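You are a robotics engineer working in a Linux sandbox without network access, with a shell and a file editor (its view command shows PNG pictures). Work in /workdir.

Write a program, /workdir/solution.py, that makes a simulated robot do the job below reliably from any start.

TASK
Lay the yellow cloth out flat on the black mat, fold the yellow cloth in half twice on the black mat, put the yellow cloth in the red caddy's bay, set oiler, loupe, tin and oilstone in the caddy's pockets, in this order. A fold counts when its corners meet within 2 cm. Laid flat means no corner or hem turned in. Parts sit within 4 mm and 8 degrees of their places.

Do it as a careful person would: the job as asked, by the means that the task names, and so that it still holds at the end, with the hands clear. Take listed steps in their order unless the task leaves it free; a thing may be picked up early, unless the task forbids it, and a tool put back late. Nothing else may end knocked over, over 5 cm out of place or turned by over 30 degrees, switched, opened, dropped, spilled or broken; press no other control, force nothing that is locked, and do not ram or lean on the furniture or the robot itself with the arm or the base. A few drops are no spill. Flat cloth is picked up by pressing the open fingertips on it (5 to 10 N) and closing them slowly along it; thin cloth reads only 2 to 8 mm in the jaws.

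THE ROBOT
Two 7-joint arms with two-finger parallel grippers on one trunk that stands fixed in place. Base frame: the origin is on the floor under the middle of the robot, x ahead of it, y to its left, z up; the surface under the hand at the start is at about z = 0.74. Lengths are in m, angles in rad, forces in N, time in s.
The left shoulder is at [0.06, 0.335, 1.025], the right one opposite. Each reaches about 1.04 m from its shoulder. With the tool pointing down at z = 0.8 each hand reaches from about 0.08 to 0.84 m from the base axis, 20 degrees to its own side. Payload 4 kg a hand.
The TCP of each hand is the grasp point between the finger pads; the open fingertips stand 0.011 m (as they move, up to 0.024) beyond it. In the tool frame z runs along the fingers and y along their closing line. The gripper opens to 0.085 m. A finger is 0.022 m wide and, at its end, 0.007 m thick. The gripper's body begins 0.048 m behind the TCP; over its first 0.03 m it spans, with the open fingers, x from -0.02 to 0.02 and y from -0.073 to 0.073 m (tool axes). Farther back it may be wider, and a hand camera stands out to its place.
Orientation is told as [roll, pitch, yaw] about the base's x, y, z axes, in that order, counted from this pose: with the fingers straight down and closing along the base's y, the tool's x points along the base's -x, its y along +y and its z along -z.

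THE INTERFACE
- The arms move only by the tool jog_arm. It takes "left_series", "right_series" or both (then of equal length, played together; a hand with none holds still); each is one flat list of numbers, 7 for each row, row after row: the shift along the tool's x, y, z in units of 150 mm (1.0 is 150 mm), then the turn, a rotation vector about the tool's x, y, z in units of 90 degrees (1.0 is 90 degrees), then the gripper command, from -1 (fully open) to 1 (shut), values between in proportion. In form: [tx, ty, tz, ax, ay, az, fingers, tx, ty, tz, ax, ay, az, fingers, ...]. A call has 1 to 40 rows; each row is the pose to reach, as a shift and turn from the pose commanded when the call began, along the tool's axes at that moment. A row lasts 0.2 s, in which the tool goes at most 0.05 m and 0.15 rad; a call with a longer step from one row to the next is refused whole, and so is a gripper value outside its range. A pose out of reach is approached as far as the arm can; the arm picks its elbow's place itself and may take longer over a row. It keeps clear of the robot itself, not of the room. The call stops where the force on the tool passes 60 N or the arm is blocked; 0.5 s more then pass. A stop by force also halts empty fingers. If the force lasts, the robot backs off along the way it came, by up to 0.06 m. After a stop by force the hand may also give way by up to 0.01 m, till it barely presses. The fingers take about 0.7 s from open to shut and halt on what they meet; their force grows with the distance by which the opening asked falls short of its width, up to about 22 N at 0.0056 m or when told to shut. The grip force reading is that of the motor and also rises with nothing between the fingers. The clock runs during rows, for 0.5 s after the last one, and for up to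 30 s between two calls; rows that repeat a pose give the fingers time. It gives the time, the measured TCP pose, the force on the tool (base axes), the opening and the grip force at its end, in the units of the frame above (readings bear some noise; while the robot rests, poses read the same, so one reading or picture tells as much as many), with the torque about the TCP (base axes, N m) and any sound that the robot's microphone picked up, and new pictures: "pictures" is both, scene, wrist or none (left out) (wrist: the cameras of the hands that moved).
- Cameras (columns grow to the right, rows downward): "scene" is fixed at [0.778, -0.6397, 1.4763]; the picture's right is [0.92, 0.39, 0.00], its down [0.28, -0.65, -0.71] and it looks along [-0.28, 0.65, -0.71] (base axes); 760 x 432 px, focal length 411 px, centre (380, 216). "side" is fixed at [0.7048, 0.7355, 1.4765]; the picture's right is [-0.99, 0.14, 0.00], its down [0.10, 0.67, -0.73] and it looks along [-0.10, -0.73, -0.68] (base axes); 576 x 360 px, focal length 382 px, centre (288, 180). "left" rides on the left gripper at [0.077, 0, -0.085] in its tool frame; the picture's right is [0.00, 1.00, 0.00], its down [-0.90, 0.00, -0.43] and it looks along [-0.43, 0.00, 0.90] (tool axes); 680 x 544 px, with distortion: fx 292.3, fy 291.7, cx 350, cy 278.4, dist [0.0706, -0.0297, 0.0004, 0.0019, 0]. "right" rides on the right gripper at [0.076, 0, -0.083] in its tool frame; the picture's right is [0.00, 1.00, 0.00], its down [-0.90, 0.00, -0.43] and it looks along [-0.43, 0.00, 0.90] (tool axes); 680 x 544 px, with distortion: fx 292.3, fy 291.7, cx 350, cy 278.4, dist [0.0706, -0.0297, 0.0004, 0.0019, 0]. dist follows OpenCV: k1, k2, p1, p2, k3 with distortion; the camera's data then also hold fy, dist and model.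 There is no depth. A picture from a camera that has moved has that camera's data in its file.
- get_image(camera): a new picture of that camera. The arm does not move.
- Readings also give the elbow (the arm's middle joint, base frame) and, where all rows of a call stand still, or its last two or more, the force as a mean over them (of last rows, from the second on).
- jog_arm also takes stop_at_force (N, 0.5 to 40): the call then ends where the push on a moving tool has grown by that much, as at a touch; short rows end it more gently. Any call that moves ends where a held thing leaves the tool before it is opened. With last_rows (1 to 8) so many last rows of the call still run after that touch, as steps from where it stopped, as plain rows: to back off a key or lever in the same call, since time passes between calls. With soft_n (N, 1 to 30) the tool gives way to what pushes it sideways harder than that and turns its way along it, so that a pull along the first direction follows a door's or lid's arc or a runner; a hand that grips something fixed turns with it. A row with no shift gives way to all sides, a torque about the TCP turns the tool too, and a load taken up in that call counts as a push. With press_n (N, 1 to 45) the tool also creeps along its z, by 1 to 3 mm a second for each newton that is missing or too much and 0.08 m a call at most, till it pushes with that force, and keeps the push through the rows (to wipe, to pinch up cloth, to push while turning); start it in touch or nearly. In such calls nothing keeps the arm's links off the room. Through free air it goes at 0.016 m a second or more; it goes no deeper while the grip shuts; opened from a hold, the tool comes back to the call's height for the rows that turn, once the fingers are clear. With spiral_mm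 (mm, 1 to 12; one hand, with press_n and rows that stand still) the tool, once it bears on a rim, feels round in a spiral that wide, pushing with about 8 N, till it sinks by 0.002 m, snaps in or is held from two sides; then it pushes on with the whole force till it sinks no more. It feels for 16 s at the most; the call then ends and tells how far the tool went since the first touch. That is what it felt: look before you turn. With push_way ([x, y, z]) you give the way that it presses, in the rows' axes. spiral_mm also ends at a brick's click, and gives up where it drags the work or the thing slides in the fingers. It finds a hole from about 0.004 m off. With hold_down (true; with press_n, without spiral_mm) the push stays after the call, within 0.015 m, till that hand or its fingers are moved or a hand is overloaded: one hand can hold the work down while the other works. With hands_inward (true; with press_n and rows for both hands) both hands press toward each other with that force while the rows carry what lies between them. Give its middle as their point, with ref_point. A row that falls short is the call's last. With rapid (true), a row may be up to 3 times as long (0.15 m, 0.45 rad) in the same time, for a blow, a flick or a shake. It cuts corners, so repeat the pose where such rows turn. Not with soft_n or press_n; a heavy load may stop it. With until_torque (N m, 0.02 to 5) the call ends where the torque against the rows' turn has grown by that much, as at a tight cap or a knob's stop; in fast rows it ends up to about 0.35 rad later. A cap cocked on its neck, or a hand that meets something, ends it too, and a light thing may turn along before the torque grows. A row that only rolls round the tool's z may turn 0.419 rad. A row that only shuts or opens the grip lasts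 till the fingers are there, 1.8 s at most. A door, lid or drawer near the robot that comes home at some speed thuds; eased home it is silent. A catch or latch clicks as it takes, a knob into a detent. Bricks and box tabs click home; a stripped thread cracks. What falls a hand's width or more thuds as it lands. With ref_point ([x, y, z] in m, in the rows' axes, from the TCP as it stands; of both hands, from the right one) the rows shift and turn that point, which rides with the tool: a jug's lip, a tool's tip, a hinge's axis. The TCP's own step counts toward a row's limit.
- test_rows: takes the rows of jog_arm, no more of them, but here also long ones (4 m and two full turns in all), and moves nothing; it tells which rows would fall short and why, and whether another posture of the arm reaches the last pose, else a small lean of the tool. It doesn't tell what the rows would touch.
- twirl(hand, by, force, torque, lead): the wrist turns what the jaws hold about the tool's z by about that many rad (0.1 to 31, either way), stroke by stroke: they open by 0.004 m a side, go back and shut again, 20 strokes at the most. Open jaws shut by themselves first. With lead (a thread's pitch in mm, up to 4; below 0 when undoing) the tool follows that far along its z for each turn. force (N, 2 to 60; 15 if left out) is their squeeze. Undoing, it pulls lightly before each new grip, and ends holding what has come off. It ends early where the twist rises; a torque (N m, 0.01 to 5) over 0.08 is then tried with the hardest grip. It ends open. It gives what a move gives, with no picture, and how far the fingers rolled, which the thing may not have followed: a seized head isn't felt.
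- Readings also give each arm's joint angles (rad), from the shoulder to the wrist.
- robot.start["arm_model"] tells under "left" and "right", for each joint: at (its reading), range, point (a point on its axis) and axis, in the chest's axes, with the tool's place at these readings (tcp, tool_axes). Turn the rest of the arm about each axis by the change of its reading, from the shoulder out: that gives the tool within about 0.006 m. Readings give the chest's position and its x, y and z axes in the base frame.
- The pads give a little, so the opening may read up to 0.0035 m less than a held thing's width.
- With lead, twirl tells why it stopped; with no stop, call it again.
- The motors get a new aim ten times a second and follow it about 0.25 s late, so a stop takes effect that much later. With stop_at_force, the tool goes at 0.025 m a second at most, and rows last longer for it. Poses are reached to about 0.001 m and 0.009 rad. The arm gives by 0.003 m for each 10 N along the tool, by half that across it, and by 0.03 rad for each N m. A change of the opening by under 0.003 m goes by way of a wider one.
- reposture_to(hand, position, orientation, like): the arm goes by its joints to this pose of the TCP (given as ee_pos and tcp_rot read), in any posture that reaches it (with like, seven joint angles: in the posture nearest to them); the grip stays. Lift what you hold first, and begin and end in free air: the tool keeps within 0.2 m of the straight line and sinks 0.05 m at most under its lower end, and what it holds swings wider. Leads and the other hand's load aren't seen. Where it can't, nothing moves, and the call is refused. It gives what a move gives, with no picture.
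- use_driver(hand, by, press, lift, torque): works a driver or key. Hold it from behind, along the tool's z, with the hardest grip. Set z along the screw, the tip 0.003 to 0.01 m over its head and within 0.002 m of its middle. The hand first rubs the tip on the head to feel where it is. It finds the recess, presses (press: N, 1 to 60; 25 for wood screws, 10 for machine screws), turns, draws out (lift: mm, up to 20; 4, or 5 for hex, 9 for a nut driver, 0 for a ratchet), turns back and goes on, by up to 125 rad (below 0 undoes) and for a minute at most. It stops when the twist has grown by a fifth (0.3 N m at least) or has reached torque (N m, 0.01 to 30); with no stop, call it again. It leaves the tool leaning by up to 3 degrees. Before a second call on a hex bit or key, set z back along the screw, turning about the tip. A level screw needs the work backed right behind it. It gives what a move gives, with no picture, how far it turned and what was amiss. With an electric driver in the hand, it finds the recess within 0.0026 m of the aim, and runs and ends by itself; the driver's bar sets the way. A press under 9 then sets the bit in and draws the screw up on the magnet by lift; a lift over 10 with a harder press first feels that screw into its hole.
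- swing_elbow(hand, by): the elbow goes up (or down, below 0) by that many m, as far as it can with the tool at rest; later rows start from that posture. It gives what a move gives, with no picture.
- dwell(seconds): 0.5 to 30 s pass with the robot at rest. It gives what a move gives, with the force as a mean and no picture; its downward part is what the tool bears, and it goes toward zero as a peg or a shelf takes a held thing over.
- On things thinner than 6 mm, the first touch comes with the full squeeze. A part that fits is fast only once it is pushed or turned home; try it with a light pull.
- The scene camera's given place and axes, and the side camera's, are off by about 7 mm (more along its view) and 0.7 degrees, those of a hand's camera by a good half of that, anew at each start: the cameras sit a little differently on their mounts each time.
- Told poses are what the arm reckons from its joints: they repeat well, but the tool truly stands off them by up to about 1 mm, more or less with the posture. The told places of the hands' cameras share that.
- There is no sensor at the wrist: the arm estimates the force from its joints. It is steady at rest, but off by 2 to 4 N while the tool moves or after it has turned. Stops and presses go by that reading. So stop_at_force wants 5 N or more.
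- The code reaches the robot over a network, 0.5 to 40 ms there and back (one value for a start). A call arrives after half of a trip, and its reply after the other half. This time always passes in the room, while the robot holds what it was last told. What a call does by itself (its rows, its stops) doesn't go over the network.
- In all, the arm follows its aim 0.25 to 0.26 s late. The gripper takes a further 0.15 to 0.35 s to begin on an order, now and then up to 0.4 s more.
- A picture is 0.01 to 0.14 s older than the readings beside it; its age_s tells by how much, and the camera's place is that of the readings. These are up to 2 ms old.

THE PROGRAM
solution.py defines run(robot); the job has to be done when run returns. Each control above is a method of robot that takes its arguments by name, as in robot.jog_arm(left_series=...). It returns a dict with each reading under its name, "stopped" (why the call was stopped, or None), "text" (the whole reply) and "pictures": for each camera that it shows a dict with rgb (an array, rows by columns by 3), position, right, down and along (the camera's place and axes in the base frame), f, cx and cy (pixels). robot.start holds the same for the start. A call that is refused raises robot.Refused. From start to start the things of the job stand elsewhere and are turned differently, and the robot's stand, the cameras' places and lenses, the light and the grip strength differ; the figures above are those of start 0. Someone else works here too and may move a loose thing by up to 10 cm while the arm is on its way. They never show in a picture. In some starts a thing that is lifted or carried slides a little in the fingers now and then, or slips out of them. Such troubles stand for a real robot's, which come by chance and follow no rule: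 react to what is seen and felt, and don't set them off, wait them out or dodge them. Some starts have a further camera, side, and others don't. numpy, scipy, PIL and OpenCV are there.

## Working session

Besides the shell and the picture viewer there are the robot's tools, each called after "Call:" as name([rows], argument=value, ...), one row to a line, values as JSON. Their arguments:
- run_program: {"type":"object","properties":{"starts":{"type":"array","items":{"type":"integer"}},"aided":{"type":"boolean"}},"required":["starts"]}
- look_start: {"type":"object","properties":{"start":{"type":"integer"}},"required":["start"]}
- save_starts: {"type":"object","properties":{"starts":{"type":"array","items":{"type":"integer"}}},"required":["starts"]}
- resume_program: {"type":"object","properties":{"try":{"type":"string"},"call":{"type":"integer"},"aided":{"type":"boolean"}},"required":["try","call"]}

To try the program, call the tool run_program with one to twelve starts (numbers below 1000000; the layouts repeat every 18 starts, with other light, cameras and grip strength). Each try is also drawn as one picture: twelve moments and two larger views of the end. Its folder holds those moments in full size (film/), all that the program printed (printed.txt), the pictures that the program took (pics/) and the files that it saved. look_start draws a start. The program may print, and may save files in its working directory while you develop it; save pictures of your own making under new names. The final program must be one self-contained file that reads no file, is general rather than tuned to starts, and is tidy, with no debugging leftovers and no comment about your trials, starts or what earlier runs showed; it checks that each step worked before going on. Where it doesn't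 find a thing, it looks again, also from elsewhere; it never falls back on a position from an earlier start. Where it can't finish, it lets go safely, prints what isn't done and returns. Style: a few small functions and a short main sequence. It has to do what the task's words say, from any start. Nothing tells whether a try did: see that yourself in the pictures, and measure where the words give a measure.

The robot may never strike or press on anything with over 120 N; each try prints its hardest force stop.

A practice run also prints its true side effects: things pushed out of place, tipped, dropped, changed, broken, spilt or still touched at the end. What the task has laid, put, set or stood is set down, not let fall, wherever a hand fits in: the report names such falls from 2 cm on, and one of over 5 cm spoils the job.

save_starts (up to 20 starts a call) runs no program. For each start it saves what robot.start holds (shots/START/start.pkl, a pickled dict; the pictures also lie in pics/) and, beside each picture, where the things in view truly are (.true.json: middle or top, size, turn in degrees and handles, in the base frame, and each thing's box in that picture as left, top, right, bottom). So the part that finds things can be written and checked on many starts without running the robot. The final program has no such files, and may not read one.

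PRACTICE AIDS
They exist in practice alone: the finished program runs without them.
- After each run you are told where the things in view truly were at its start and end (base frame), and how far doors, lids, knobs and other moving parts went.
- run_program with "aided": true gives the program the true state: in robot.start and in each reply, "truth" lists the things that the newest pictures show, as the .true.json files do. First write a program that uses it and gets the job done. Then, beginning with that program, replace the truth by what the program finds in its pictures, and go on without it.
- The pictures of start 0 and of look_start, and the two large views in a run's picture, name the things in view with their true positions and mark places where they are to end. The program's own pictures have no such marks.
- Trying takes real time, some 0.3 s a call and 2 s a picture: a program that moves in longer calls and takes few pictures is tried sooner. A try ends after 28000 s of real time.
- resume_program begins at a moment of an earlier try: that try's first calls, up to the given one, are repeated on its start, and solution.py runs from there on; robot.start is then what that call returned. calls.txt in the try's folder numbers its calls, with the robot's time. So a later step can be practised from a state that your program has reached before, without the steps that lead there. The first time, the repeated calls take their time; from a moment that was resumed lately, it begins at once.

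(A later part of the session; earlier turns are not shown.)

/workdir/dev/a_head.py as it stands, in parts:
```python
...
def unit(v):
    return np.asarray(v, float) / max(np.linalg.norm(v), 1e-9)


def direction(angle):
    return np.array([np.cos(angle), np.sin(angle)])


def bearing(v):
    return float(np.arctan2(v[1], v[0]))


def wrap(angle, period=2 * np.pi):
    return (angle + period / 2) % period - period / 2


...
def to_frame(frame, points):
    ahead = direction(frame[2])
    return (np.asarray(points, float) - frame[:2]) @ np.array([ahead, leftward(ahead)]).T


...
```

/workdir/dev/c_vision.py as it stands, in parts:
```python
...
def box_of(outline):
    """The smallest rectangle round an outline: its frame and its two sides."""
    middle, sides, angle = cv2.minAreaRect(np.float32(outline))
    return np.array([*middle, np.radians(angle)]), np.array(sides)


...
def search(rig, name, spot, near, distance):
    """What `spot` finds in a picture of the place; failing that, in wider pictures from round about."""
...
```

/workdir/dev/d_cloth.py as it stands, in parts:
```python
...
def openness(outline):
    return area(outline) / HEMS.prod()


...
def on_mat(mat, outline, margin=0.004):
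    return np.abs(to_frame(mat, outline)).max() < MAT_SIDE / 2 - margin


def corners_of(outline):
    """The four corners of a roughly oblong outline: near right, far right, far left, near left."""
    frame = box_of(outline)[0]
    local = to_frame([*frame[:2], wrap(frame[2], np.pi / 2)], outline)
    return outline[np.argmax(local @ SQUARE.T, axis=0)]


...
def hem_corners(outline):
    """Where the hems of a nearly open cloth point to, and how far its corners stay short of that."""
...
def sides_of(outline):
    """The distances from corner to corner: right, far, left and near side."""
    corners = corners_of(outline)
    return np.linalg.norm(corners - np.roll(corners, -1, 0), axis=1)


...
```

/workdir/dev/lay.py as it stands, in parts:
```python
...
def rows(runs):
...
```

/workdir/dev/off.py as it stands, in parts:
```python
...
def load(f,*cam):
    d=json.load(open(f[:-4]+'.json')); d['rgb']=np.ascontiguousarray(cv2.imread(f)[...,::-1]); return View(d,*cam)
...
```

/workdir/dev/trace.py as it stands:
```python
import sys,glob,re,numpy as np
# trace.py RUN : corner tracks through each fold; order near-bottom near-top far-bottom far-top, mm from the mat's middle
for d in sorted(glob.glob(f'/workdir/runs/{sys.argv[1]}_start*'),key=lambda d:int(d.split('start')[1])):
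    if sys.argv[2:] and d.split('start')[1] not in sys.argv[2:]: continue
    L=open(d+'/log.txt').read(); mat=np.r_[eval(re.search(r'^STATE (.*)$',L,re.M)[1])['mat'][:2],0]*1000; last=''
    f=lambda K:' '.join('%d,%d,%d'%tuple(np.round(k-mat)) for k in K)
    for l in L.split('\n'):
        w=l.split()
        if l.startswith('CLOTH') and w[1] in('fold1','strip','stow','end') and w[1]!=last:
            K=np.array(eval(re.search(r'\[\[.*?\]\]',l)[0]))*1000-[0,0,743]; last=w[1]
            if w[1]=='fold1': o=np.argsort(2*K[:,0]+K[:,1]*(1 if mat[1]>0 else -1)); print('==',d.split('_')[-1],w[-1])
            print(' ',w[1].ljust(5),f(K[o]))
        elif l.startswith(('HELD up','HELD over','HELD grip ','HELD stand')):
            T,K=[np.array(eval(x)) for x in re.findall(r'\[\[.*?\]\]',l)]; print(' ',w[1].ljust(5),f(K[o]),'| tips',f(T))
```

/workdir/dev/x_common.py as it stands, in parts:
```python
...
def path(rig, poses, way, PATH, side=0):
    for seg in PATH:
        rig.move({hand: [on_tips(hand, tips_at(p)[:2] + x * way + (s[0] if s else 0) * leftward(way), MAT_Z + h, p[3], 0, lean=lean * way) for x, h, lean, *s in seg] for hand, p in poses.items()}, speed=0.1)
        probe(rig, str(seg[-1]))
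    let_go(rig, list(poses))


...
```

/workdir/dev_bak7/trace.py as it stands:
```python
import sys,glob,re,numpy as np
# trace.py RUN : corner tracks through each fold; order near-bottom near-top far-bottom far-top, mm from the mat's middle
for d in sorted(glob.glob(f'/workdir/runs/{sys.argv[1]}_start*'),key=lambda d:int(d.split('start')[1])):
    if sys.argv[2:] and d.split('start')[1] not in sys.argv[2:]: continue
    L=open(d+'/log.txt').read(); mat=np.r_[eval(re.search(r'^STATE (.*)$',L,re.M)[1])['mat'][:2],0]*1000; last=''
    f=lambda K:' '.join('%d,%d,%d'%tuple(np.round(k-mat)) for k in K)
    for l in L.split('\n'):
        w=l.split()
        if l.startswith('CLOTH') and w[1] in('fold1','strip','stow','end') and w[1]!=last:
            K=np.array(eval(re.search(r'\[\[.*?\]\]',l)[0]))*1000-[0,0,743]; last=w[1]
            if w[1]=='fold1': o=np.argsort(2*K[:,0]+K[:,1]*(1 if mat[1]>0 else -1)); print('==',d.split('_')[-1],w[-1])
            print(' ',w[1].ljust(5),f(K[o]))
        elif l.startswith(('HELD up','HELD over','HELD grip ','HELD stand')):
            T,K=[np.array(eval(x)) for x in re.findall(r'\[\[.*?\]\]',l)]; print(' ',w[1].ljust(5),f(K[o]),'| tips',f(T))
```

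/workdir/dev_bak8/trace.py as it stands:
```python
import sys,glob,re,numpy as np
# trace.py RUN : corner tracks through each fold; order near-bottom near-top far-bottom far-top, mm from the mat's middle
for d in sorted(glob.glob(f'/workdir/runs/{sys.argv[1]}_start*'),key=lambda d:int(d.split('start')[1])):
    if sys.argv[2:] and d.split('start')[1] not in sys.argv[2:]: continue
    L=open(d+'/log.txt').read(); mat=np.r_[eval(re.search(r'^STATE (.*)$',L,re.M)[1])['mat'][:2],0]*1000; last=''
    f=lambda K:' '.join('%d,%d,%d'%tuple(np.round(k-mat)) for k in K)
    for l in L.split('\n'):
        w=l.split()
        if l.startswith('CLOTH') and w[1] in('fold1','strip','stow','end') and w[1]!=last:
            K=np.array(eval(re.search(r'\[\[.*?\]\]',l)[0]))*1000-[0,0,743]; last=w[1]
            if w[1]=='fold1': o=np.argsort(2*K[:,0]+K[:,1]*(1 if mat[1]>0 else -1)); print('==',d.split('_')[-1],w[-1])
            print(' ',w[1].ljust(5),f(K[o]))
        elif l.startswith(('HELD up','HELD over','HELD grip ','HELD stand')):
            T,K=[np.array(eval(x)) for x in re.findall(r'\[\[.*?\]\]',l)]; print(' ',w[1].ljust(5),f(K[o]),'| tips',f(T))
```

View /tmp/m.png

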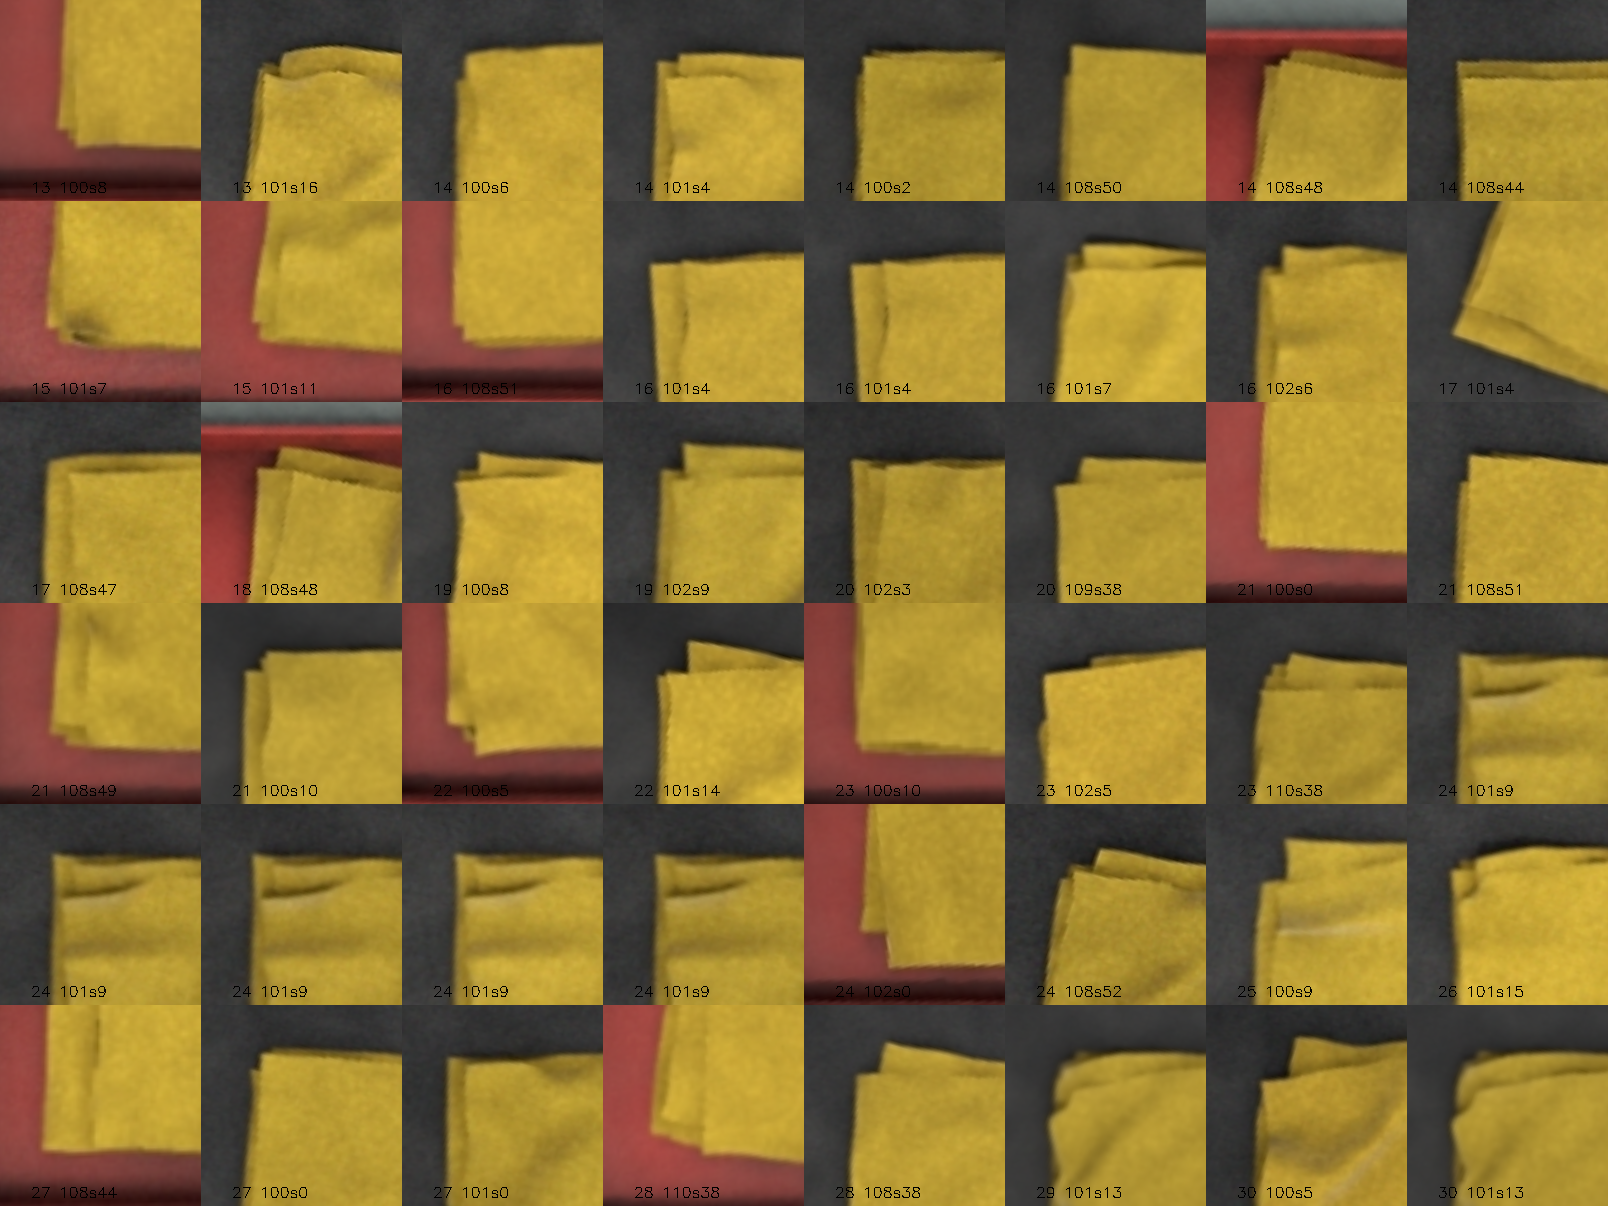

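```bash
cd /workdir && cat > dev/stripf.py <<'E'
exec(open('/workdir/dev/off.py').read())
P=[p for p in pickle.load(open('/tmp/packs.pkl','rb')) if p['tag']=='strip' and p['mat'][1]>0]
R=[]
for p in P:
    K=p['K'][:,:2]*1000; o=p['outline']; F=sides_of(p['flat'])*1000; S=sides_of(o)*1000; L,W=(276,296) if F[0]+F[2]<F[1]+F[3] else (296,276)
    c=corners_of(o); h,lack=hem_corners(o); u=unit(h[2]-h[3]); ang=np.degrees(wrap(bearing(c[2]-c[1])-bearing(c[2]-c[3])-np.pi/2))
    R.append((np.linalg.norm(K[3]-K[2]),f"{p['run'][:3]+p['run'][9:]:6s} L{L} near %3d,%3d far %3d,%3d"%(*(K[1]-K[0]).round(),*(K[3]-K[2]).round())+f" | flat {(F-[L,W,L,W]).round().astype(int)} w {S[1]-W/2:5.1f} len {S[2]-L:5.1f} lack {(lack[1:]*1000).round().astype(int)} ang {ang:.1f} a {openness(o):.3f}"))
for r in sorted(R): print(r[1])
E
python3 dev/stripf.py
```

```text
10850  L296 near   3,  4 far   3,  2 | flat [ 0 -5 -4  1] w  -0.1 len  -0.0 lack [1 5 4] ang 2.0 a 0.518
10116  L276 near  -2, 16 far  -4,  3 | flat [-3  0 -6 -6] w  -0.6 len  -2.3 lack [1 5 2] ang 2.2 a 0.502
1029   L296 near  -3,  2 far   0,  5 | flat [-4 -4 -4 -1] w   3.1 len   2.5 lack [1 4 1] ang 0.6 a 0.517
1006   L276 near  10,  5 far   1,  5 | flat [-5 -1 -8 -1] w   1.7 len   3.6 lack [ 2  5 13] ang -1.3 a 0.527
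10114  L296 near  -4,  1 far  -4,  4 | flat [-2 -3  1 -9] w   2.9 len   4.6 lack [0 0 2] ang 0.2 a 0.514
10849  L296 near   4,  5 far   4,  4 | flat [-4 -6  1 -4] w   2.0 len   3.8 lack [1 3 2] ang -1.5 a 0.486
10117  L276 near   1,  4 far  -3,  5 | flat [ 1 -3 -5 -2] w  -0.1 len   0.4 lack [1 7 2] ang 3.1 a 0.519
1009   L296 near   4,  6 far   0,  6 | flat [ 0 -8 -5 -3] w   0.8 len   1.3 lack [0 5 6] ang 0.5 a 0.522
1020   L276 near -18, 16 far   6,  0 | flat [-4 -2 -4 -2] w  -5.0 len  -2.0 lack [ 8  4 10] ang -3.4 a 0.492
0997   L276 near   4,  9 far   2,  6 | flat [-1  0 -2 -1] w   2.6 len   0.5 lack [2 3 4] ang 1.4 a 0.521
10838  L296 near   7,  3 far   2,  6 | flat [ 1  0 -3 -5] w   2.2 len   3.3 lack [1 2 6] ang -0.7 a 0.519
10847  L276 near  10, 11 far   6,  3 | flat [-1 -5 -4  1] w   0.8 len   0.1 lack [ 3  6 11] ang -0.1 a 0.514
10116  L276 near   1,  3 far  -7,  1 | flat [-3  0 -6  1] w  -2.0 len   5.4 lack [0 5 1] ang 0.9 a 0.516
10844  L276 near   5, -2 far   1,  7 | flat [-4  1  0  1] w   2.5 len   2.8 lack [3 1 1] ang -0.1 a 0.516
1001   L276 near   3,  3 far   3,  7 | flat [ 3 -6  3 -9] w   3.3 len   5.9 lack [2 1 6] ang -1.3 a 0.525
1003   L296 near   8, 12 far   7,  3 | flat [ 0 -2 -2 -7] w   2.0 len  -0.3 lack [ 1  2 10] ang 0.1 a 0.517
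1026   L276 near   6, 14 far   3,  7 | flat [-4 -4 -7 -5] w   1.7 len  -0.2 lack [1 7 7] ang -0.5 a 0.516
1014   L296 near   4,  5 far   6,  6 | flat [-5 -7  1 -6] w   3.7 len   4.2 lack [2 1 4] ang -2.1 a 0.501
10115  L276 near -18, 13 far  -8,  3 | flat [ 0  2 -2 -1] w  -1.0 len   3.6 lack [1 4 4] ang -0.1 a 0.520
1014   L276 near   5, 10 far   7,  5 | flat [-1 -1 -1 -3] w   3.2 len   2.8 lack [1 2 3] ang -0.1 a 0.518
1019   L276 near   2,  6 far   1,  9 | flat [-7 -2 -6  4] w   2.0 len   1.2 lack [0 3 4] ang 0.1 a 0.518
10851  L296 near  -3, -2 far  -6,  7 | flat [ 0 -6 -3 -1] w  -1.4 len   1.8 lack [1 8 2] ang 2.1 a 0.510
10111  L276 near   3,  5 far   5,  8 | flat [-1 -7 -1 -4] w   2.1 len   2.2 lack [2 1 5] ang 0.5 a 0.518
1002   L276 near   5, 10 far   3,  9 | flat [-4 -2 -3  0] w   2.4 len   0.4 lack [2 1 6] ang 1.5 a 0.519
10849  L296 near  -7,  1 far  -9,  4 | flat [-1 -1 -4 -1] w  -5.7 len  10.8 lack [1 6 2] ang -0.3 a 0.519
10938  L276 near  -7, -3 far  -9,  4 | flat [-3 -7  1 -3] w  -6.3 len   8.6 lack [3 9 3] ang 1.1 a 0.517
10110  L276 near  -5, 18 far  -6,  8 | flat [ 0  0 -2 -1] w  -3.8 len   6.0 lack [4 6 2] ang -0.1 a 0.497
11038  L276 near  -7, -2 far  -8,  6 | flat [-4 -8  1 -1] w  -6.3 len   9.9 lack [ 1 11  2] ang 0.2 a 0.511
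1008   L276 near   2,  0 far   1, 10 | flat [-4 -4 -1 -2] w   2.3 len   2.6 lack [0 2 3] ang -0.0 a 0.514
10838  L276 near  -8, -2 far  -8,  7 | flat [-3 -6  0 -3] w  -6.4 len   9.3 lack [ 1 12  2] ang 0.2 a 0.513
10836  L276 near   2, -6 far -11,  6 | flat [-1  6 -3 -6] w   2.1 len  -1.9 lack [2 7 4] ang 0.8 a 0.512
1005   L296 near  -2, -1 far -12, -6 | flat [ 1 -6 -6  0] w  -2.2 len   3.5 lack [0 8 3] ang 1.2 a 0.511
1023   L276 near   9, 22 far  12,  8 | flat [-7 -5 -4 -6] w   1.9 len   2.6 lack [ 1  3 13] ang -1.3 a 0.503
1019   L276 near  10, 22 far  11, 10 | flat [-8 -7 -1 -7] w  -0.1 len   3.4 lack [ 2  3 13] ang 0.0 a 0.514
10113  L276 near -16, 11 far -12,  9 | flat [ 1 -3 -9 -9] w  -5.9 len   7.8 lack [ 1 12  2] ang 2.1 a 0.514
10852  L276 near  -5,  0 far -15,  3 | flat [-6 -8 -5 -4] w  -2.5 len   9.3 lack [1 5 2] ang -1.0 a 0.515
1017   L296 near  -1,  1 far -14, -7 | flat [ 6 -1 -6 -1] w  -0.0 len   6.5 lack [0 2 0] ang 0.1 a 0.517
10216  L296 near  -2,  1 far -13,  9 | flat [-10 -15 -12  -3] w  -7.7 len   4.3 lack [0 6 2] ang 1.8 a 0.509
10844  L296 near  14,  8 far  11,-12 | flat [-1 -8 -1 -7] w -15.7 len  -0.1 lack [ 9 13  8] ang 4.2 a 0.513
10010  L296 near   3,  9 far   5, 18 | flat [-3 -3 -2 -2] w  -0.3 len   4.2 lack [1 3 1] ang 0.3 a 0.513
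10852  L296 near  -4,-18 far  -7,-18 | flat [-2 -9 -6 -7] w  -2.3 len   1.9 lack [0 2 6] ang -0.8 a 0.498
1028   L276 near  12,  0 far   6,-20 | flat [-2 -1 -7 -1] w   3.4 len   2.1 lack [ 0 10  5] ang -0.3 a 0.519
1000   L276 near   3,  4 far  15, 17 | flat [-8 -9 -6 -3] w   0.0 len  -1.8 lack [0 1 6] ang 1.3 a 0.500
1025   L276 near   7,-13 far  14,-19 | flat [-11 -15  -4  -3] w  -0.6 len  -5.6 lack [ 5 18  2] ang 5.8 a 0.527
10110  L276 near  19,  5 far  15,-23 | flat [-2 -6 -6 -7] w   3.8 len  -0.5 lack [ 7 21  4] ang 1.7 a 0.522
10840  L296 near  19,  5 far  22,-17 | flat [-7 -4 -4 -4] w -10.1 len  17.7 lack [ 4 20  4] ang -2.7 a 0.530
1010   L276 near  10,  5 far  25, 14 | flat [-4  0  0 -2] w  -3.4 len   8.8 lack [6 3 8] ang -3.3 a 0.519
10847  L296 near -12,  6 far -20, 21 | flat [ 0 -8  0 -5] w   3.2 len  -3.5 lack [ 0 21  0] ang 4.5 a 0.526
1006   L296 near   6, 17 far  -6, 31 | flat [-3 -9 -5 -4] w  15.2 len  -3.7 lack [1 7 4] ang -0.8 a 0.539
10850  L296 near -18,-10 far -19, 28 | flat [-3 -2 -2 -2] w  12.4 len  -2.5 lack [ 0 24  7] ang -0.3 a 0.501
```

```bash
cd /workdir && cat > dev/pin3.py <<'E'
import sys; sys.path.insert(0,'/workdir/dev')
from lay import *
R=[]
for A in rows(sys.argv[1:]):
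    run,c=A['name'].split('#'); L=[l for l in open(f'/workdir/runs/{run}/log.txt') if l.startswith('  #') and int(c)<int(l.split()[0][1:])<A['strip#']]
    k=[i for i,l in enumerate(L) if 'press_n' in l]; S=A['strip']
    def g(l,h):
        m=re.search(r'\| %s (\[.*?\]) gap=([\d.]+) F=(\[.*?\])'%h,l); p=np.array(eval(m[1])); a=np.array([np.cos(p[3]),np.sin(p[3])]); b=np.array([-a[1],a[0]]); b*=np.sign(b[1])
        return p,abs(p[4:6]@a),p[4:6]@b,float(m[2]),np.array(eval(m[3]))
    out=''
    for h,e in (('l',S[3]-S[2]),('r',S[1]-S[0])):
        t,s,u=g(L[k[0]-1],h),g(L[k[-1]],h),g(L[k[-1]+1],h)
        out+=f" | %3d,%3d lean {t[1]:.2f} roll {t[2]*1000:3.0f} {s[2]*1000:3.0f} dy {(s[0]-t[0])[1]*1000:2.0f} gap {s[3]*1000:.1f} {u[3]*1000:.1f} Fz {t[4][2]:4.1f} {s[4][2]:4.1f}"%tuple(e[:2].round())
    R.append(((S[3]-S[2])[1],f"{run[:3]+run[9:]:5s} {A['L']:.0f} n{len(k)}"+out))
for r in sorted(R): print(r[1])
E
python3 dev/pin3.py 100 101 102 108 | cut -c1-75
```

```text
10110 272 n1 |  15,-23 lean 0.34 roll   5  -7 dy -4 gap 2.4 2.4 Fz -0.7  9.
1028  272 n1 |   6,-20 lean 0.18 roll   1   6 dy  2 gap 2.0 2.0 Fz  0.8  8.
1025  266 n3 |  14,-19 lean 0.36 roll   2   2 dy  1 gap 2.4 2.4 Fz  0.3  9.
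10852 296 n1 |  -7,-18 lean 0.24 roll  -5   6 dy -1 gap 2.0 1.6 Fz  2.2  8.
10840 290 n1 |  22,-17 lean 0.22 roll   3  -5 dy  1 gap 2.4 1.6 Fz  0.5  9.
10844 294 n1 |  11,-12 lean 0.23 roll   0  -7 dy -3 gap 4.8 1.7 Fz  1.2  8.
1017  296 n1 | -14, -7 lean 0.12 roll   7  -3 dy -1 gap 2.3 2.3 Fz -0.6  9.
1005  293 n1 | -12, -6 lean 0.23 roll  -2  11 dy  2 gap 2.8 2.8 Fz  0.2  8.
1020  271 n1 |   6,  0 lean 0.19 roll  -0  -6 dy -1 gap 4.1 2.4 Fz  0.7  8.
10116 272 n1 |  -7,  1 lean 0.16 roll  -2   2 dy  1 gap 2.3 2.3 Fz  3.6  9.
10850 293 n1 |   3,  2 lean 0.34 roll  -0 -11 dy -2 gap 2.4 2.4 Fz  1.4  8.
1003  295 n2 |   7,  3 lean 0.34 roll  -2  -1 dy  0 gap 2.4 2.0 Fz -0.3  8.
10115 270 n1 |  -8,  3 lean 0.00 roll   3  -5 dy  0 gap 3.3 3.0 Fz  1.6  8.
10116 266 n1 |  -4,  3 lean 0.14 roll  -0  -0 dy -1 gap 2.3 2.3 Fz  2.0  9.
10847 275 n1 |   6,  3 lean 0.16 roll   5  -1 dy  1 gap 2.4 2.4 Fz -1.5  9.
10852 271 n1 | -15,  3 lean 0.18 roll  -5   3 dy -1 gap 2.3 2.3 Fz -0.6  9.
10114 295 n2 |  -4,  4 lean 0.32 roll  -5  -0 dy -1 gap 2.6 2.3 Fz  1.9  8.
10849 288 n1 |  -9,  4 lean 0.14 roll   5  -4 dy -2 gap 2.4 2.4 Fz  0.5  9.
10849 295 n1 |   4,  4 lean 0.12 roll  -9  -0 dy -1 gap 2.7 2.7 Fz  1.1  8.
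1006  271 n1 |   1,  5 lean 0.12 roll   3  -2 dy -1 gap 2.8 2.8 Fz  1.9  9.
10117 275 n1 |  -3,  5 lean 0.22 roll  -2  -3 dy -1 gap 2.7 2.5 Fz -1.1  9.
1014  274 n1 |   7,  5 lean 0.18 roll  -2   4 dy -2 gap 2.4 2.4 Fz  0.2  8.
1029  291 n1 |   0,  5 lean 0.34 roll  -5  -3 dy  1 gap 2.7 2.7 Fz  1.0  8.
10848 274 n1 |  -3,  5 lean 0.58 roll  -8   4 dy  1 gap 4.8 2.0 Fz  1.5  9.
1009  295 n3 |   0,  6 lean 0.32 roll  -0  -2 dy -1 gap 2.0 2.0 Fz  2.5  8.
1014  290 n1 |   6,  6 lean 0.23 roll  -2  -5 dy -3 gap 2.0 2.0 Fz -0.5  9.
10836 274 n1 | -11,  6 lean 0.16 roll   7  -2 dy -1 gap 2.5 2.5 Fz  0.9 10.
10838 296 n1 |   2,  6 lean 0.12 roll   4  -3 dy  1 gap 3.2 2.8 Fz  0.7  9.
1001  271 n1 |   3,  7 lean 0.10 roll   2  -5 dy  0 gap 3.9 2.3 Fz  1.2  8.
1026  269 n1 |   3,  7 lean 0.30 roll   3   2 dy  2 gap 1.8 1.8 Fz  1.5 10.
10838 274 n2 |  -8,  7 lean 0.06 roll  -2   0 dy  0 gap 2.4 2.4 Fz  1.6  9.
10844 267 n2 |   1,  7 lean 0.18 roll   9  -3 dy -1 gap 2.3 2.3 Fz -0.6  8.
10851 295 n1 |  -6,  7 lean 0.08 roll   2  -2 dy -1 gap 2.5 2.5 Fz  0.9 10.
10110 274 n1 |  -6,  8 lean 0.34 roll   2 -10 dy -4 gap 3.2 2.4 Fz -0.4  8.
10111 273 n1 |   5,  8 lean 0.17 roll  -2   5 dy  2 gap 4.0 2.9 Fz  0.4  9.
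1023  268 n1 |  12,  8 lean 0.32 roll   6  -0 dy -1 gap 2.4 2.0 Fz  1.6  8.
1002  271 n1 |   3,  9 lean 0.06 roll   4  -5 dy -3 gap 2.4 2.4 Fz  0.2 10.
10113 265 n1 | -12,  9 lean 0.06 roll  -2  -2 dy  0 gap 2.4 2.4 Fz  0.5  8.
1019  270 n1 |   1,  9 lean 0.26 roll   5 -10 dy -3 gap 2.3 2.3 Fz  2.0  9.
10216 290 n1 | -13,  9 lean 0.40 roll   1  -1 dy -1 gap 1.9 1.9 Fz  0.8  9.
1008  274 n1 |   1, 10 lean 0.18 roll  -5  -2 dy -1 gap 2.3 2.3 Fz  0.6  9.
1019  267 n1 |  11, 10 lean 0.26 roll   1  -1 dy  0 gap 2.3 2.0 Fz  0.3  9.
1010  265 n1 |  25, 14 lean 0.18 roll   0  -7 dy -2 gap 4.3 1.9 Fz  1.9  9.
1000  269 n1 |  15, 17 lean 0.17 roll   2   0 dy -1 gap 2.9 2.4 Fz  0.4 10.
10010 295 n1 |   5, 18 lean 0.41 roll   7 -11 dy -4 gap 2.4 2.4 Fz  0.2  9.
10847 294 n1 | -20, 21 lean 0.24 roll   0  -0 dy -1 gap 1.7 1.7 Fz  1.1  9.
10850 294 n1 | -19, 28 lean 0.32 roll   3  -5 dy -2 gap 2.4 2.0 Fz  1.2  7.
1006  288 n1 |  -6, 31 lean 0.18 roll  -2  -5 dy -1 gap 0.7 0.7 Fz  1.6  9.
```

```bash
cd /workdir && python3 dev/trace.py 100 1 2 8 9 | cut -c1-100; python3 dev/trace.py 101 7 11 14 16| cut -c1-100; grep -l "HELD stand" runs/*/log.txt | tail -5
```

```text
== start1 #219
  fold1 -180,-168,17 -183,116,1 91,-165,18 95,120,4
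  strip -185,118,1 -182,121,1 93,112,1 96,119,6
  over  76,115,19 76,109,19 89,115,1 91,121,6 | tips 75,96,13 82,-11,17
  stow  90,110,22 92,110,13 89,116,1 91,121,5
  end   -3,-295,21 -4,-293,15 -7,-293,2 -12,-293,6
== start2 #82
  fold1 -181,-172,7 -180,122,6 90,-169,10 92,123,3
  strip -186,75,1 -181,85,5 91,61,1 94,70,5
  over  80,64,15 80,62,16 89,64,1 90,73,2 | tips 78,45,11 80,-59,16
  stow  98,68,14 101,64,12 89,64,1 90,73,1
  end   -6,-288,11 -2,-285,11 1,-288,2 -6,-287,5
== start8 #83
  fold1 -181,-170,6 -180,124,3 93,-166,1 94,125,1
  strip -178,122,1 -176,122,6 96,95,9 97,105,10
  over  81,105,17 81,98,21 95,98,6 93,107,7 | tips 79,81,14 79,-24,17
  stow  86,107,18 102,97,7 96,98,3 94,107,3
  end   -11,-294,15 -4,-283,8 -1,-287,4 -10,-289,4
== start9 #76
  fold1 -181,-162,1 -183,113,2 114,-150,1 109,117,1
  strip -184,105,1 -180,111,4 111,94,11 111,100,13
  over  96,94,21 97,92,21 110,98,1 108,103,2 | tips 97,77,15 99,-20,19
  stow  105,96,5 129,91,8 109,98,1 108,103,2
  end   17,-278,7 20,-269,6 17,-275,2 13,-276,4
== start7 #193
  fold1 -182,-164,14 -185,109,4 114,-167,4 100,102,17
  up    -181,132,36 -191,161,36 112,135,32 97,168,36 | tips 106,155,153 -165,155,154
  strip -179,77,1 -180,78,10 119,56,3 105,49,21
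  over  95,57,17 95,53,23 113,59,4 102,57,17 | tips 94,39,13 84,-60,16
  stow  101,56,22 116,50,16 113,59,2 104,56,18
  end   7,-290,30 7,-277,17 -2,-281,4 1,-291,20
== start11 #92
  fold1 -182,-174,6 -185,120,1 91,-170,1 92,120,1
  up    -191,91,25 -188,105,27 68,117,29 86,121,20 | tips 89,106,153 -166,105,155
  strip -186,29,1 -183,34,1 89,18,6 94,26,7
  over  72,23,22 73,21,23 92,20,2 94,29,2 | tips 72,8,14 66,-105,17
  stow  90,15,17 100,10,10 92,18,3 96,21,5
  end   7,-293,13 15,-280,11 8,-288,3 6,-283,6
== start14 #94
  fold1 -183,-158,1 -182,112,3 112,-163,1 111,112,8
  up    -182,181,32 -188,204,38 112,179,29 105,197,27 | tips 108,191,153 -166,190,155
  strip -180,110,1 -184,111,4 117,99,5 113,103,7
  over  92,99,16 92,96,23 112,102,4 107,105,9 | tips 92,82,13 86,-17,18
  end   108,101,12 124,90,12 112,102,5 109,106,6
== start16 #109
  fold1 -184,-169,7 -181,121,11 88,-175,1 86,116,12
  up    -185,100,30 -188,113,31 83,109,22 75,121,24 | tips 87,104,154 -164,106,155
  strip -178,34,5 -177,37,15 97,16,9 90,17,17
  over  76,12,17 76,10,26 96,17,4 90,17,12 | tips 75,-1,12 64,-109,16
  end   88,13,20 100,7,4 96,17,5 91,17,12
== start16 #241
  fold1 -179,-168,15 -185,119,1 87,-177,10 85,115,13
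  up    -186,73,49 -194,75,39 75,79,23 72,105,22 | tips 77,105,152 -164,105,155
  strip -194,14,1 -196,30,3 79,21,1 75,24,17
```

```bash
cd /workdir && ls -d dev_bak* *.md notes* 2>/dev/null; for f in dev/old_d_cloth.py dev_bak*/d_cloth.py; do echo "== $f"; sed -n '/# --* folding/,$p' $f | grep -A1 -E "^def " | grep -E '"""' | cut -c1-170; done | awk '!s[$0]++'; grep -h -A1 -E "^def " dev/e[1-3]*.py | grep '"""' | sort -u | cut -c1-160
```

```text
dev_bak1
dev_bak2
dev_bak3
dev_bak4
dev_bak5
dev_bak6
dev_bak7
dev_bak8
== dev/old_d_cloth.py
== dev_bak1/d_cloth.py
    """Pinch the middles of the side hems, so that the halves hang together, and lay them down."""
    """Pinch the strip across its middle, so that its ends hang together, and lay it down."""
    """Take the folded cloth by its four corners together and lay it in the bay."""
== dev_bak2/d_cloth.py
== dev_bak3/d_cloth.py
    """Poses for both hands' (xy, z, heading, lean), leaned off that as little as reach and room allow."""
    """Pinch poses at the near corners of the strip: the left hand at its crease, the right one at its hems."""
    """The frame where the once-folded cloth is to lie, so that both hands have room at its near end."""
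    """The way up until the halves hang together, a quarter turn, and the way down that lays them out to the left."""
    """Pinch the middles of the side hems, so that the halves hang together, and lay them down as a strip."""
    """The hands that hold the strip's end, at these places and turned over along `way` by this share."""
    """The corners at the strip's lying end, each seen from the hand on its side; None if they do not show."""
    """Bring the hands closer until the hem between them no longer pulls; gives their places."""
    """Carry the lifted end of the strip over to these far corners and let go, first of the crease, then of the hems."""
    """Lift the strip's near end, which draws the strip within reach, and lay that end on the other."""
    """Whether the cloth lies folded once, corner on corner."""
    """Whether the cloth lies folded twice, corner on corner."""
    """Take the folded cloth by its four corners together and draw it over the rim into the bay."""
    """Spread, fold and stow the cloth, beginning anew whenever a step does not come out right."""
== dev_bak4/d_cloth.py
== dev_bak5/d_cloth.py
    """Pinch poses at the middles of the left and right edge, and how far the hands must lean apart; or None."""
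    """The way up until the halves hang together, and the slanting way down that lays them out."""
    """Pinch both ends of the crease, lift till the halves hang together, lay them down and stroke the crease flat."""
    """Pinch the folded cloth where its two creases lie on each other, and tow it over the rim into the bay."""
== dev_bak6/d_cloth.py
    """Pinch poses at the middles of the near and the far hem, the near hand leaning clear of the far arm."""
    """Fold the cloth once: lift both ends of the crease and lay the halves out. The near hand keeps its hold."""
    """The ways to stand the strip's near end upright, to grip both its corners, and to lay it on the far end."""
    """Fold the strip, of which one hand still holds an end, a second time."""
    """A pose with one finger under the crease and the other over it, at xy."""
    """Places, heights and directions to swing the folded cloth round on the mat and draw it over the rim."""
    """Grip the middle of the last crease, the side nearest to `crease`, and draw the cloth into the bay; gives where it let go."""
    """Put the folded cloth in the bay; false if it is not, or does not stay, well folded."""
== dev_bak7/d_cloth.py
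    """Pinch poses at the middles of the near and the far hem, leaning clear of each other; None without room."""
== dev_bak8/d_cloth.py
```

```bash
cd /workdir && cat > dev/packf.py <<'E'
exec(open('/workdir/dev/off.py').read())
P=[p for p in pickle.load(open('/tmp/packs.pkl','rb')) if p['tag']!='strip']
sp=lambda K:np.linalg.norm((K[:,None]-K)[...,:2],axis=2).max()*1000
R=[];seen=set()
for p in P:
    K=p['K']; key=(p['run'],round(K[2,1],2),round(sp(K)/3))
    if sp(K)>60 or key in seen or (sys.argv[1:] and p['run'][:3] not in sys.argv[1:]): continue
    seen.add(key)
    o=p['outline']; F=sides_of(p['flat'])*1000; L,W=(276,296) if F[0]+F[2]<F[1]+F[3] else (296,276)
    fr,sd=box_of(o); inbay=not on_mat(p['mat'],fr[:2]); al=np.pi/2*inbay; fr[2]=al+wrap(fr[2]-al,np.pi/2)
    q=to_frame(fr,o)*1000; k=to_frame(fr,K[:,:2])*1000; sg=np.sign(k[2]); q*=sg; k*=sg
    A=np.ptp(q[q[:,1]>q[:,1].max()-35,0])-L/2; B=np.ptp(q[q[:,0]>q[:,0].max()-35,1])-W/2
    a,b=(q[np.argmax(q@direction(np.pi/4+t))] for t in(-0.45,0.45)); step=np.linalg.norm(a-b)
    lack=np.linalg.norm(q-[q[q[:,1]>q[:,1].max()-35,0].max(),q[q[:,0]>q[:,0].max()-35,1].max()],axis=1).min()
    R.append((sp(K),f"{p['run'][:3]+p['run'][9:]:5s}{'B' if inbay else ' '} <{sp(K):2.0f}> "+' '.join('%3d,%3d'%tuple((k[i]-k[2]).round()) for i in(0,1,3))+f" A {A:3.0f} B {B:3.0f} box {np.ptp(q[:,0])-L/2:3.0f} {np.ptp(q[:,1])-W/2:3.0f} step {step:2.0f} lack {lack:2.0f} a {openness(o)*1000:.0f}"))
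for r in sorted(R): print(r[1])
E
python3 dev/packf.py
```

```text
1003 B < 5>   2,  4   5,  1   2,  4 A   4 B   2 box   6   3 step  8 lack  5 a 255
1006 B < 5>  -4,  2  -2,  0  -2,  5 A   2 B   0 box   3   2 step  4 lack  5 a 250
10850B < 6>   2,  3   4, -2  -1,  2 A   2 B   4 box   4   4 step  4 lack  3 a 255
1002 B < 7>   0,  7   3,  3   1,  7 A   3 B   3 box   4   3 step  6 lack  4 a 254
10117B < 8>  -3,  4   3, -1   0,  5 A   3 B   4 box   4   5 step 10 lack  6 a 254
10838  < 8>   5,  1   1,  2   0,  7 A   6 B   5 box   7   9 step 14 lack  6 a 266
10838B < 8>  -1,  8   2,  4   2,  5 A  -0 B   4 box   3   4 step  6 lack  4 a 253
1010 B < 9>  -2, -1   2, -6   3,  3 A   1 B   7 box   5   7 step  4 lack  3 a 256
1001 B < 9>  -2, -4   0, -3   0,  5 A   2 B   4 box   3   4 step  8 lack  5 a 253
1023 B < 9>  -4,  0   1,  0   3,  6 A   2 B   2 box   3   4 step  2 lack  2 a 253
10117  < 9>   0,  1   6, -4   1,  4 A   4 B   9 box   7  11 step 14 lack  8 a 270
1009 B <10>  -3,  0   6, -2  -2,  4 A   5 B   6 box   5   6 step 14 lack  7 a 257
0997 B <10>   2, -3   6, -4   1,  5 A   3 B   6 box   4   6 step 12 lack  6 a 257
10849  <11>  -6,  3  -5, -2   4,  4 A   7 B   5 box   7   7 step  6 lack  3 a 261
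1001   <11>   1, -6   3, -6   2,  5 A   4 B  10 box   9  10 step  4 lack  6 a 271
1003   <11>  10, -1  11, -3   4,  5 A   1 B   4 box  10  10 step 14 lack  7 a 264
10111  <12>  -2, -3   9, -7   4,  3 A   7 B  10 box   7  10 step 17 lack  7 a 270
0997   <12>   7, -3   8, -3   1,  7 A   3 B  12 box   9  12 step 17 lack 10 a 273
10848B <12>   4, -2  11, -5   0,  0 A   2 B   6 box   5   7 step 13 lack  8 a 257
10849  <13>  -8,  0  -5, -7  -9,  5 A  -0 B   6 box   4  10 step 10 lack  7 a 259
1008 B <13>  -7, 10   4,  3  -2,  9 A   3 B   4 box   6   6 step 14 lack  7 a 257
10116  <13>  -8, -5   5,-10  -5,  0 A   9 B   4 box  11   8 step 23 lack 12 a 265
1006   <14>  11, -3  13, -2   1,  5 A   5 B   6 box  11   9 step 21 lack  8 a 270
1014   <14>  -4,  0   8, -7   5,  4 A  -4 B   6 box   6   9 step 15 lack  8 a 258
1002   <14>   9,  4  12,  0   1,  9 A   3 B   4 box   8   9 step  4 lack  6 a 266
10850  <14>  14, -2  10, -3   1,  4 A   9 B   9 box   9  10 step  4 lack  5 a 272
10848B <14>   3, -6  11, -8  -1,  0 A   2 B   9 box   2   9 step 19 lack 10 a 258
10844  <14> -11,  6  -9, -3  -1,  9 A   1 B   9 box   7   9 step  6 lack  3 a 264
1017 B <15>  -8, -9   4, -9 -10, -4 A   3 B   6 box   4   6 step 13 lack  8 a 256
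10111B <15>  -5,  1   9, -6   5,  2 A   6 B  -0 box   6  -0 step 11 lack  5 a 250
10851B <16>   0, -1   7, -8  -3,  4 A   4 B   7 box   4   7 step 17 lack  7 a 257
1014   <16>   4, -9   5, -9   5,  7 A   6 B   5 box   7   7 step  4 lack  3 a 265
1017   <16> -12, -4   4, -9  -9, -4 A   9 B   2 box   9  11 step 14 lack  9 a 269
1026   <16>  -2, -3  12,-11   3,  1 A   9 B   5 box  10  10 step 19 lack 12 a 266
1014   <17> -10,  1 -10,  6   6,  5 A  -4 B  16 box  -1  16 step  6 lack  4 a 264
10847  <17>  -3, -7  -3,-11   4,  5 A   3 B  12 box   5  13 step  4 lack  6 a 262
10848B <18>  -8, -9  10, -9  -1,  2 A  -1 B  14 box   0  14 step 17 lack  9 a 255
1008   <19> -10,  9   6, -1  -2,  9 A   6 B   5 box   8   9 step 17 lack 11 a 266
1029   <19>  -6,  0  12, -5   0,  5 A  10 B   5 box  11   9 step 23 lack 11 a 272
1023   <20>   0,-13   1, -3   6,  6 A   6 B   7 box   7   8 step  4 lack  3 a 268
10938  <20> -12, 12   2, -2  -7,  1 A   6 B  12 box   6  12 step 24 lack 13 a 268
1000 B <21>  12, 14  16, 11  12, 17 A   2 B   4 box   4   4 step  8 lack  5 a 253
10851  <21>   6,  0  11, -8  -5,  6 A   6 B   7 box   7   8 step  4 lack  6 a 267
10849B <21> -21,  4  -4, -8  -9,  4 A   5 B   1 box   5   4 step 14 lack  8 a 255
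10010  <21>  16,  8  14, 11  10, 19 A   1 B  10 box  10  10 step 19 lack 11 a 271
1005 B <22>  -8,  5   6,-11  -6, -2 A   6 B   2 box   8   3 step 23 lack 12 a 255
10114  <22>  -4, -1  12,-12  -3,  4 A  14 B   5 box  14  10 step 28 lack 15 a 270
10010B <23>  13, 14  15, 15  13, 18 A   2 B   5 box   4   5 step  6 lack  5 a 255
1025   <23>   5,  3   5,-12  12,-20 A   3 B  12 box   9  15 step  6 lack  8 a 274
11038  <23> -13,  4   6,-10  -6,  3 A   6 B   6 box   6  10 step 18 lack 11 a 262
1019   <24> -18,  3  -1, -2   5,  8 A   9 B   5 box   9   9 step  6 lack  3 a 268
1020 B <24> -15, 17   1, -1   3,  1 A   1 B  13 box   4  13 step 25 lack 15 a 258
10852  <24>  -5, -3   7,-16  -9,  2 A   8 B   4 box   8   9 step 28 lack 13 a 262
1009   <25>  -4, -2  20, -7  -1,  5 A   8 B   8 box  10  10 step 31 lack 13 a 273
10115  <26> -22,-13  -1,-11  -5,  3 A   6 B   5 box   8  10 step 15 lack  9 a 265
10844B <27> -26,  5 -22, -2   0,  8 A  10 B   7 box  15   7 step  2 lack  2 a 276
1000   <27>  21, 13  25,  9  13, 18 A   6 B   7 box   9   8 step 10 lack  7 a 272
1010   <27>  17,  3  18,  1  23, 14 A   5 B  11 box  10  11 step  6 lack  3 a 273
11038B <28> -27,  7  -4, -8 -10,  2 A  11 B   3 box  11   3 step  4 lack  9 a 260
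10838  <28>   3, 14  20,  0  -7,  7 A  18 B   7 box  18   9 step 28 lack 15 a 278
1005   <30>  -3,  0  20,-17  -6, -3 A  12 B   3 box  14   9 step 30 lack 17 a 271
10113  <30> -30, -1 -11,  3  -6,  7 A   5 B   6 box   6   8 step 19 lack  9 a 264
1028   <30>  -8, -7  -5,-14  12,-27 A  11 B  14 box  11  14 step 33 lack 14 a 270
10852  <31>   3, -6   7,-30  -5,-14 A   1 B   4 box   7   6 step 12 lack  6 a 254
1025 B <31>   5, 12   8,-10  11,-18 A  -2 B  15 box   5  16 step  4 lack  5 a 271
10848  <33>  23,  2  29, -8  -1,  5 A  15 B   8 box  15   9 step 15 lack  8 a 277
10115B <34> -31,-13  -5,-11  -5,  4 A   4 B   5 box   4   5 step  6 lack  6 a 255
1014 B <34> -31, -2   2,-12   2,  5 A  20 B   1 box  20   3 step  4 lack  3 a 271
1006   <35>   4, 13  23, 10  -5, 31 A  14 B  19 box  15  20 step 37 lack 21 a 294
1014 B <36> -29, 12   2, -5   1,  4 A  13 B   9 box  14   9 step  2 lack 11 a 260
10836  <36>  18,  0  27, -9  -5,  6 A  17 B  10 box  17  11 step 17 lack 13 a 280
10110B <42> -40, 11  -4, -6  -6,  4 A  13 B   2 box  13   9 step 10 lack  5 a 265
10110  <50> -50,  2 -15, -3  -7,  8 A   4 B   5 box  10   5 step 14 lack  8 a 257
```

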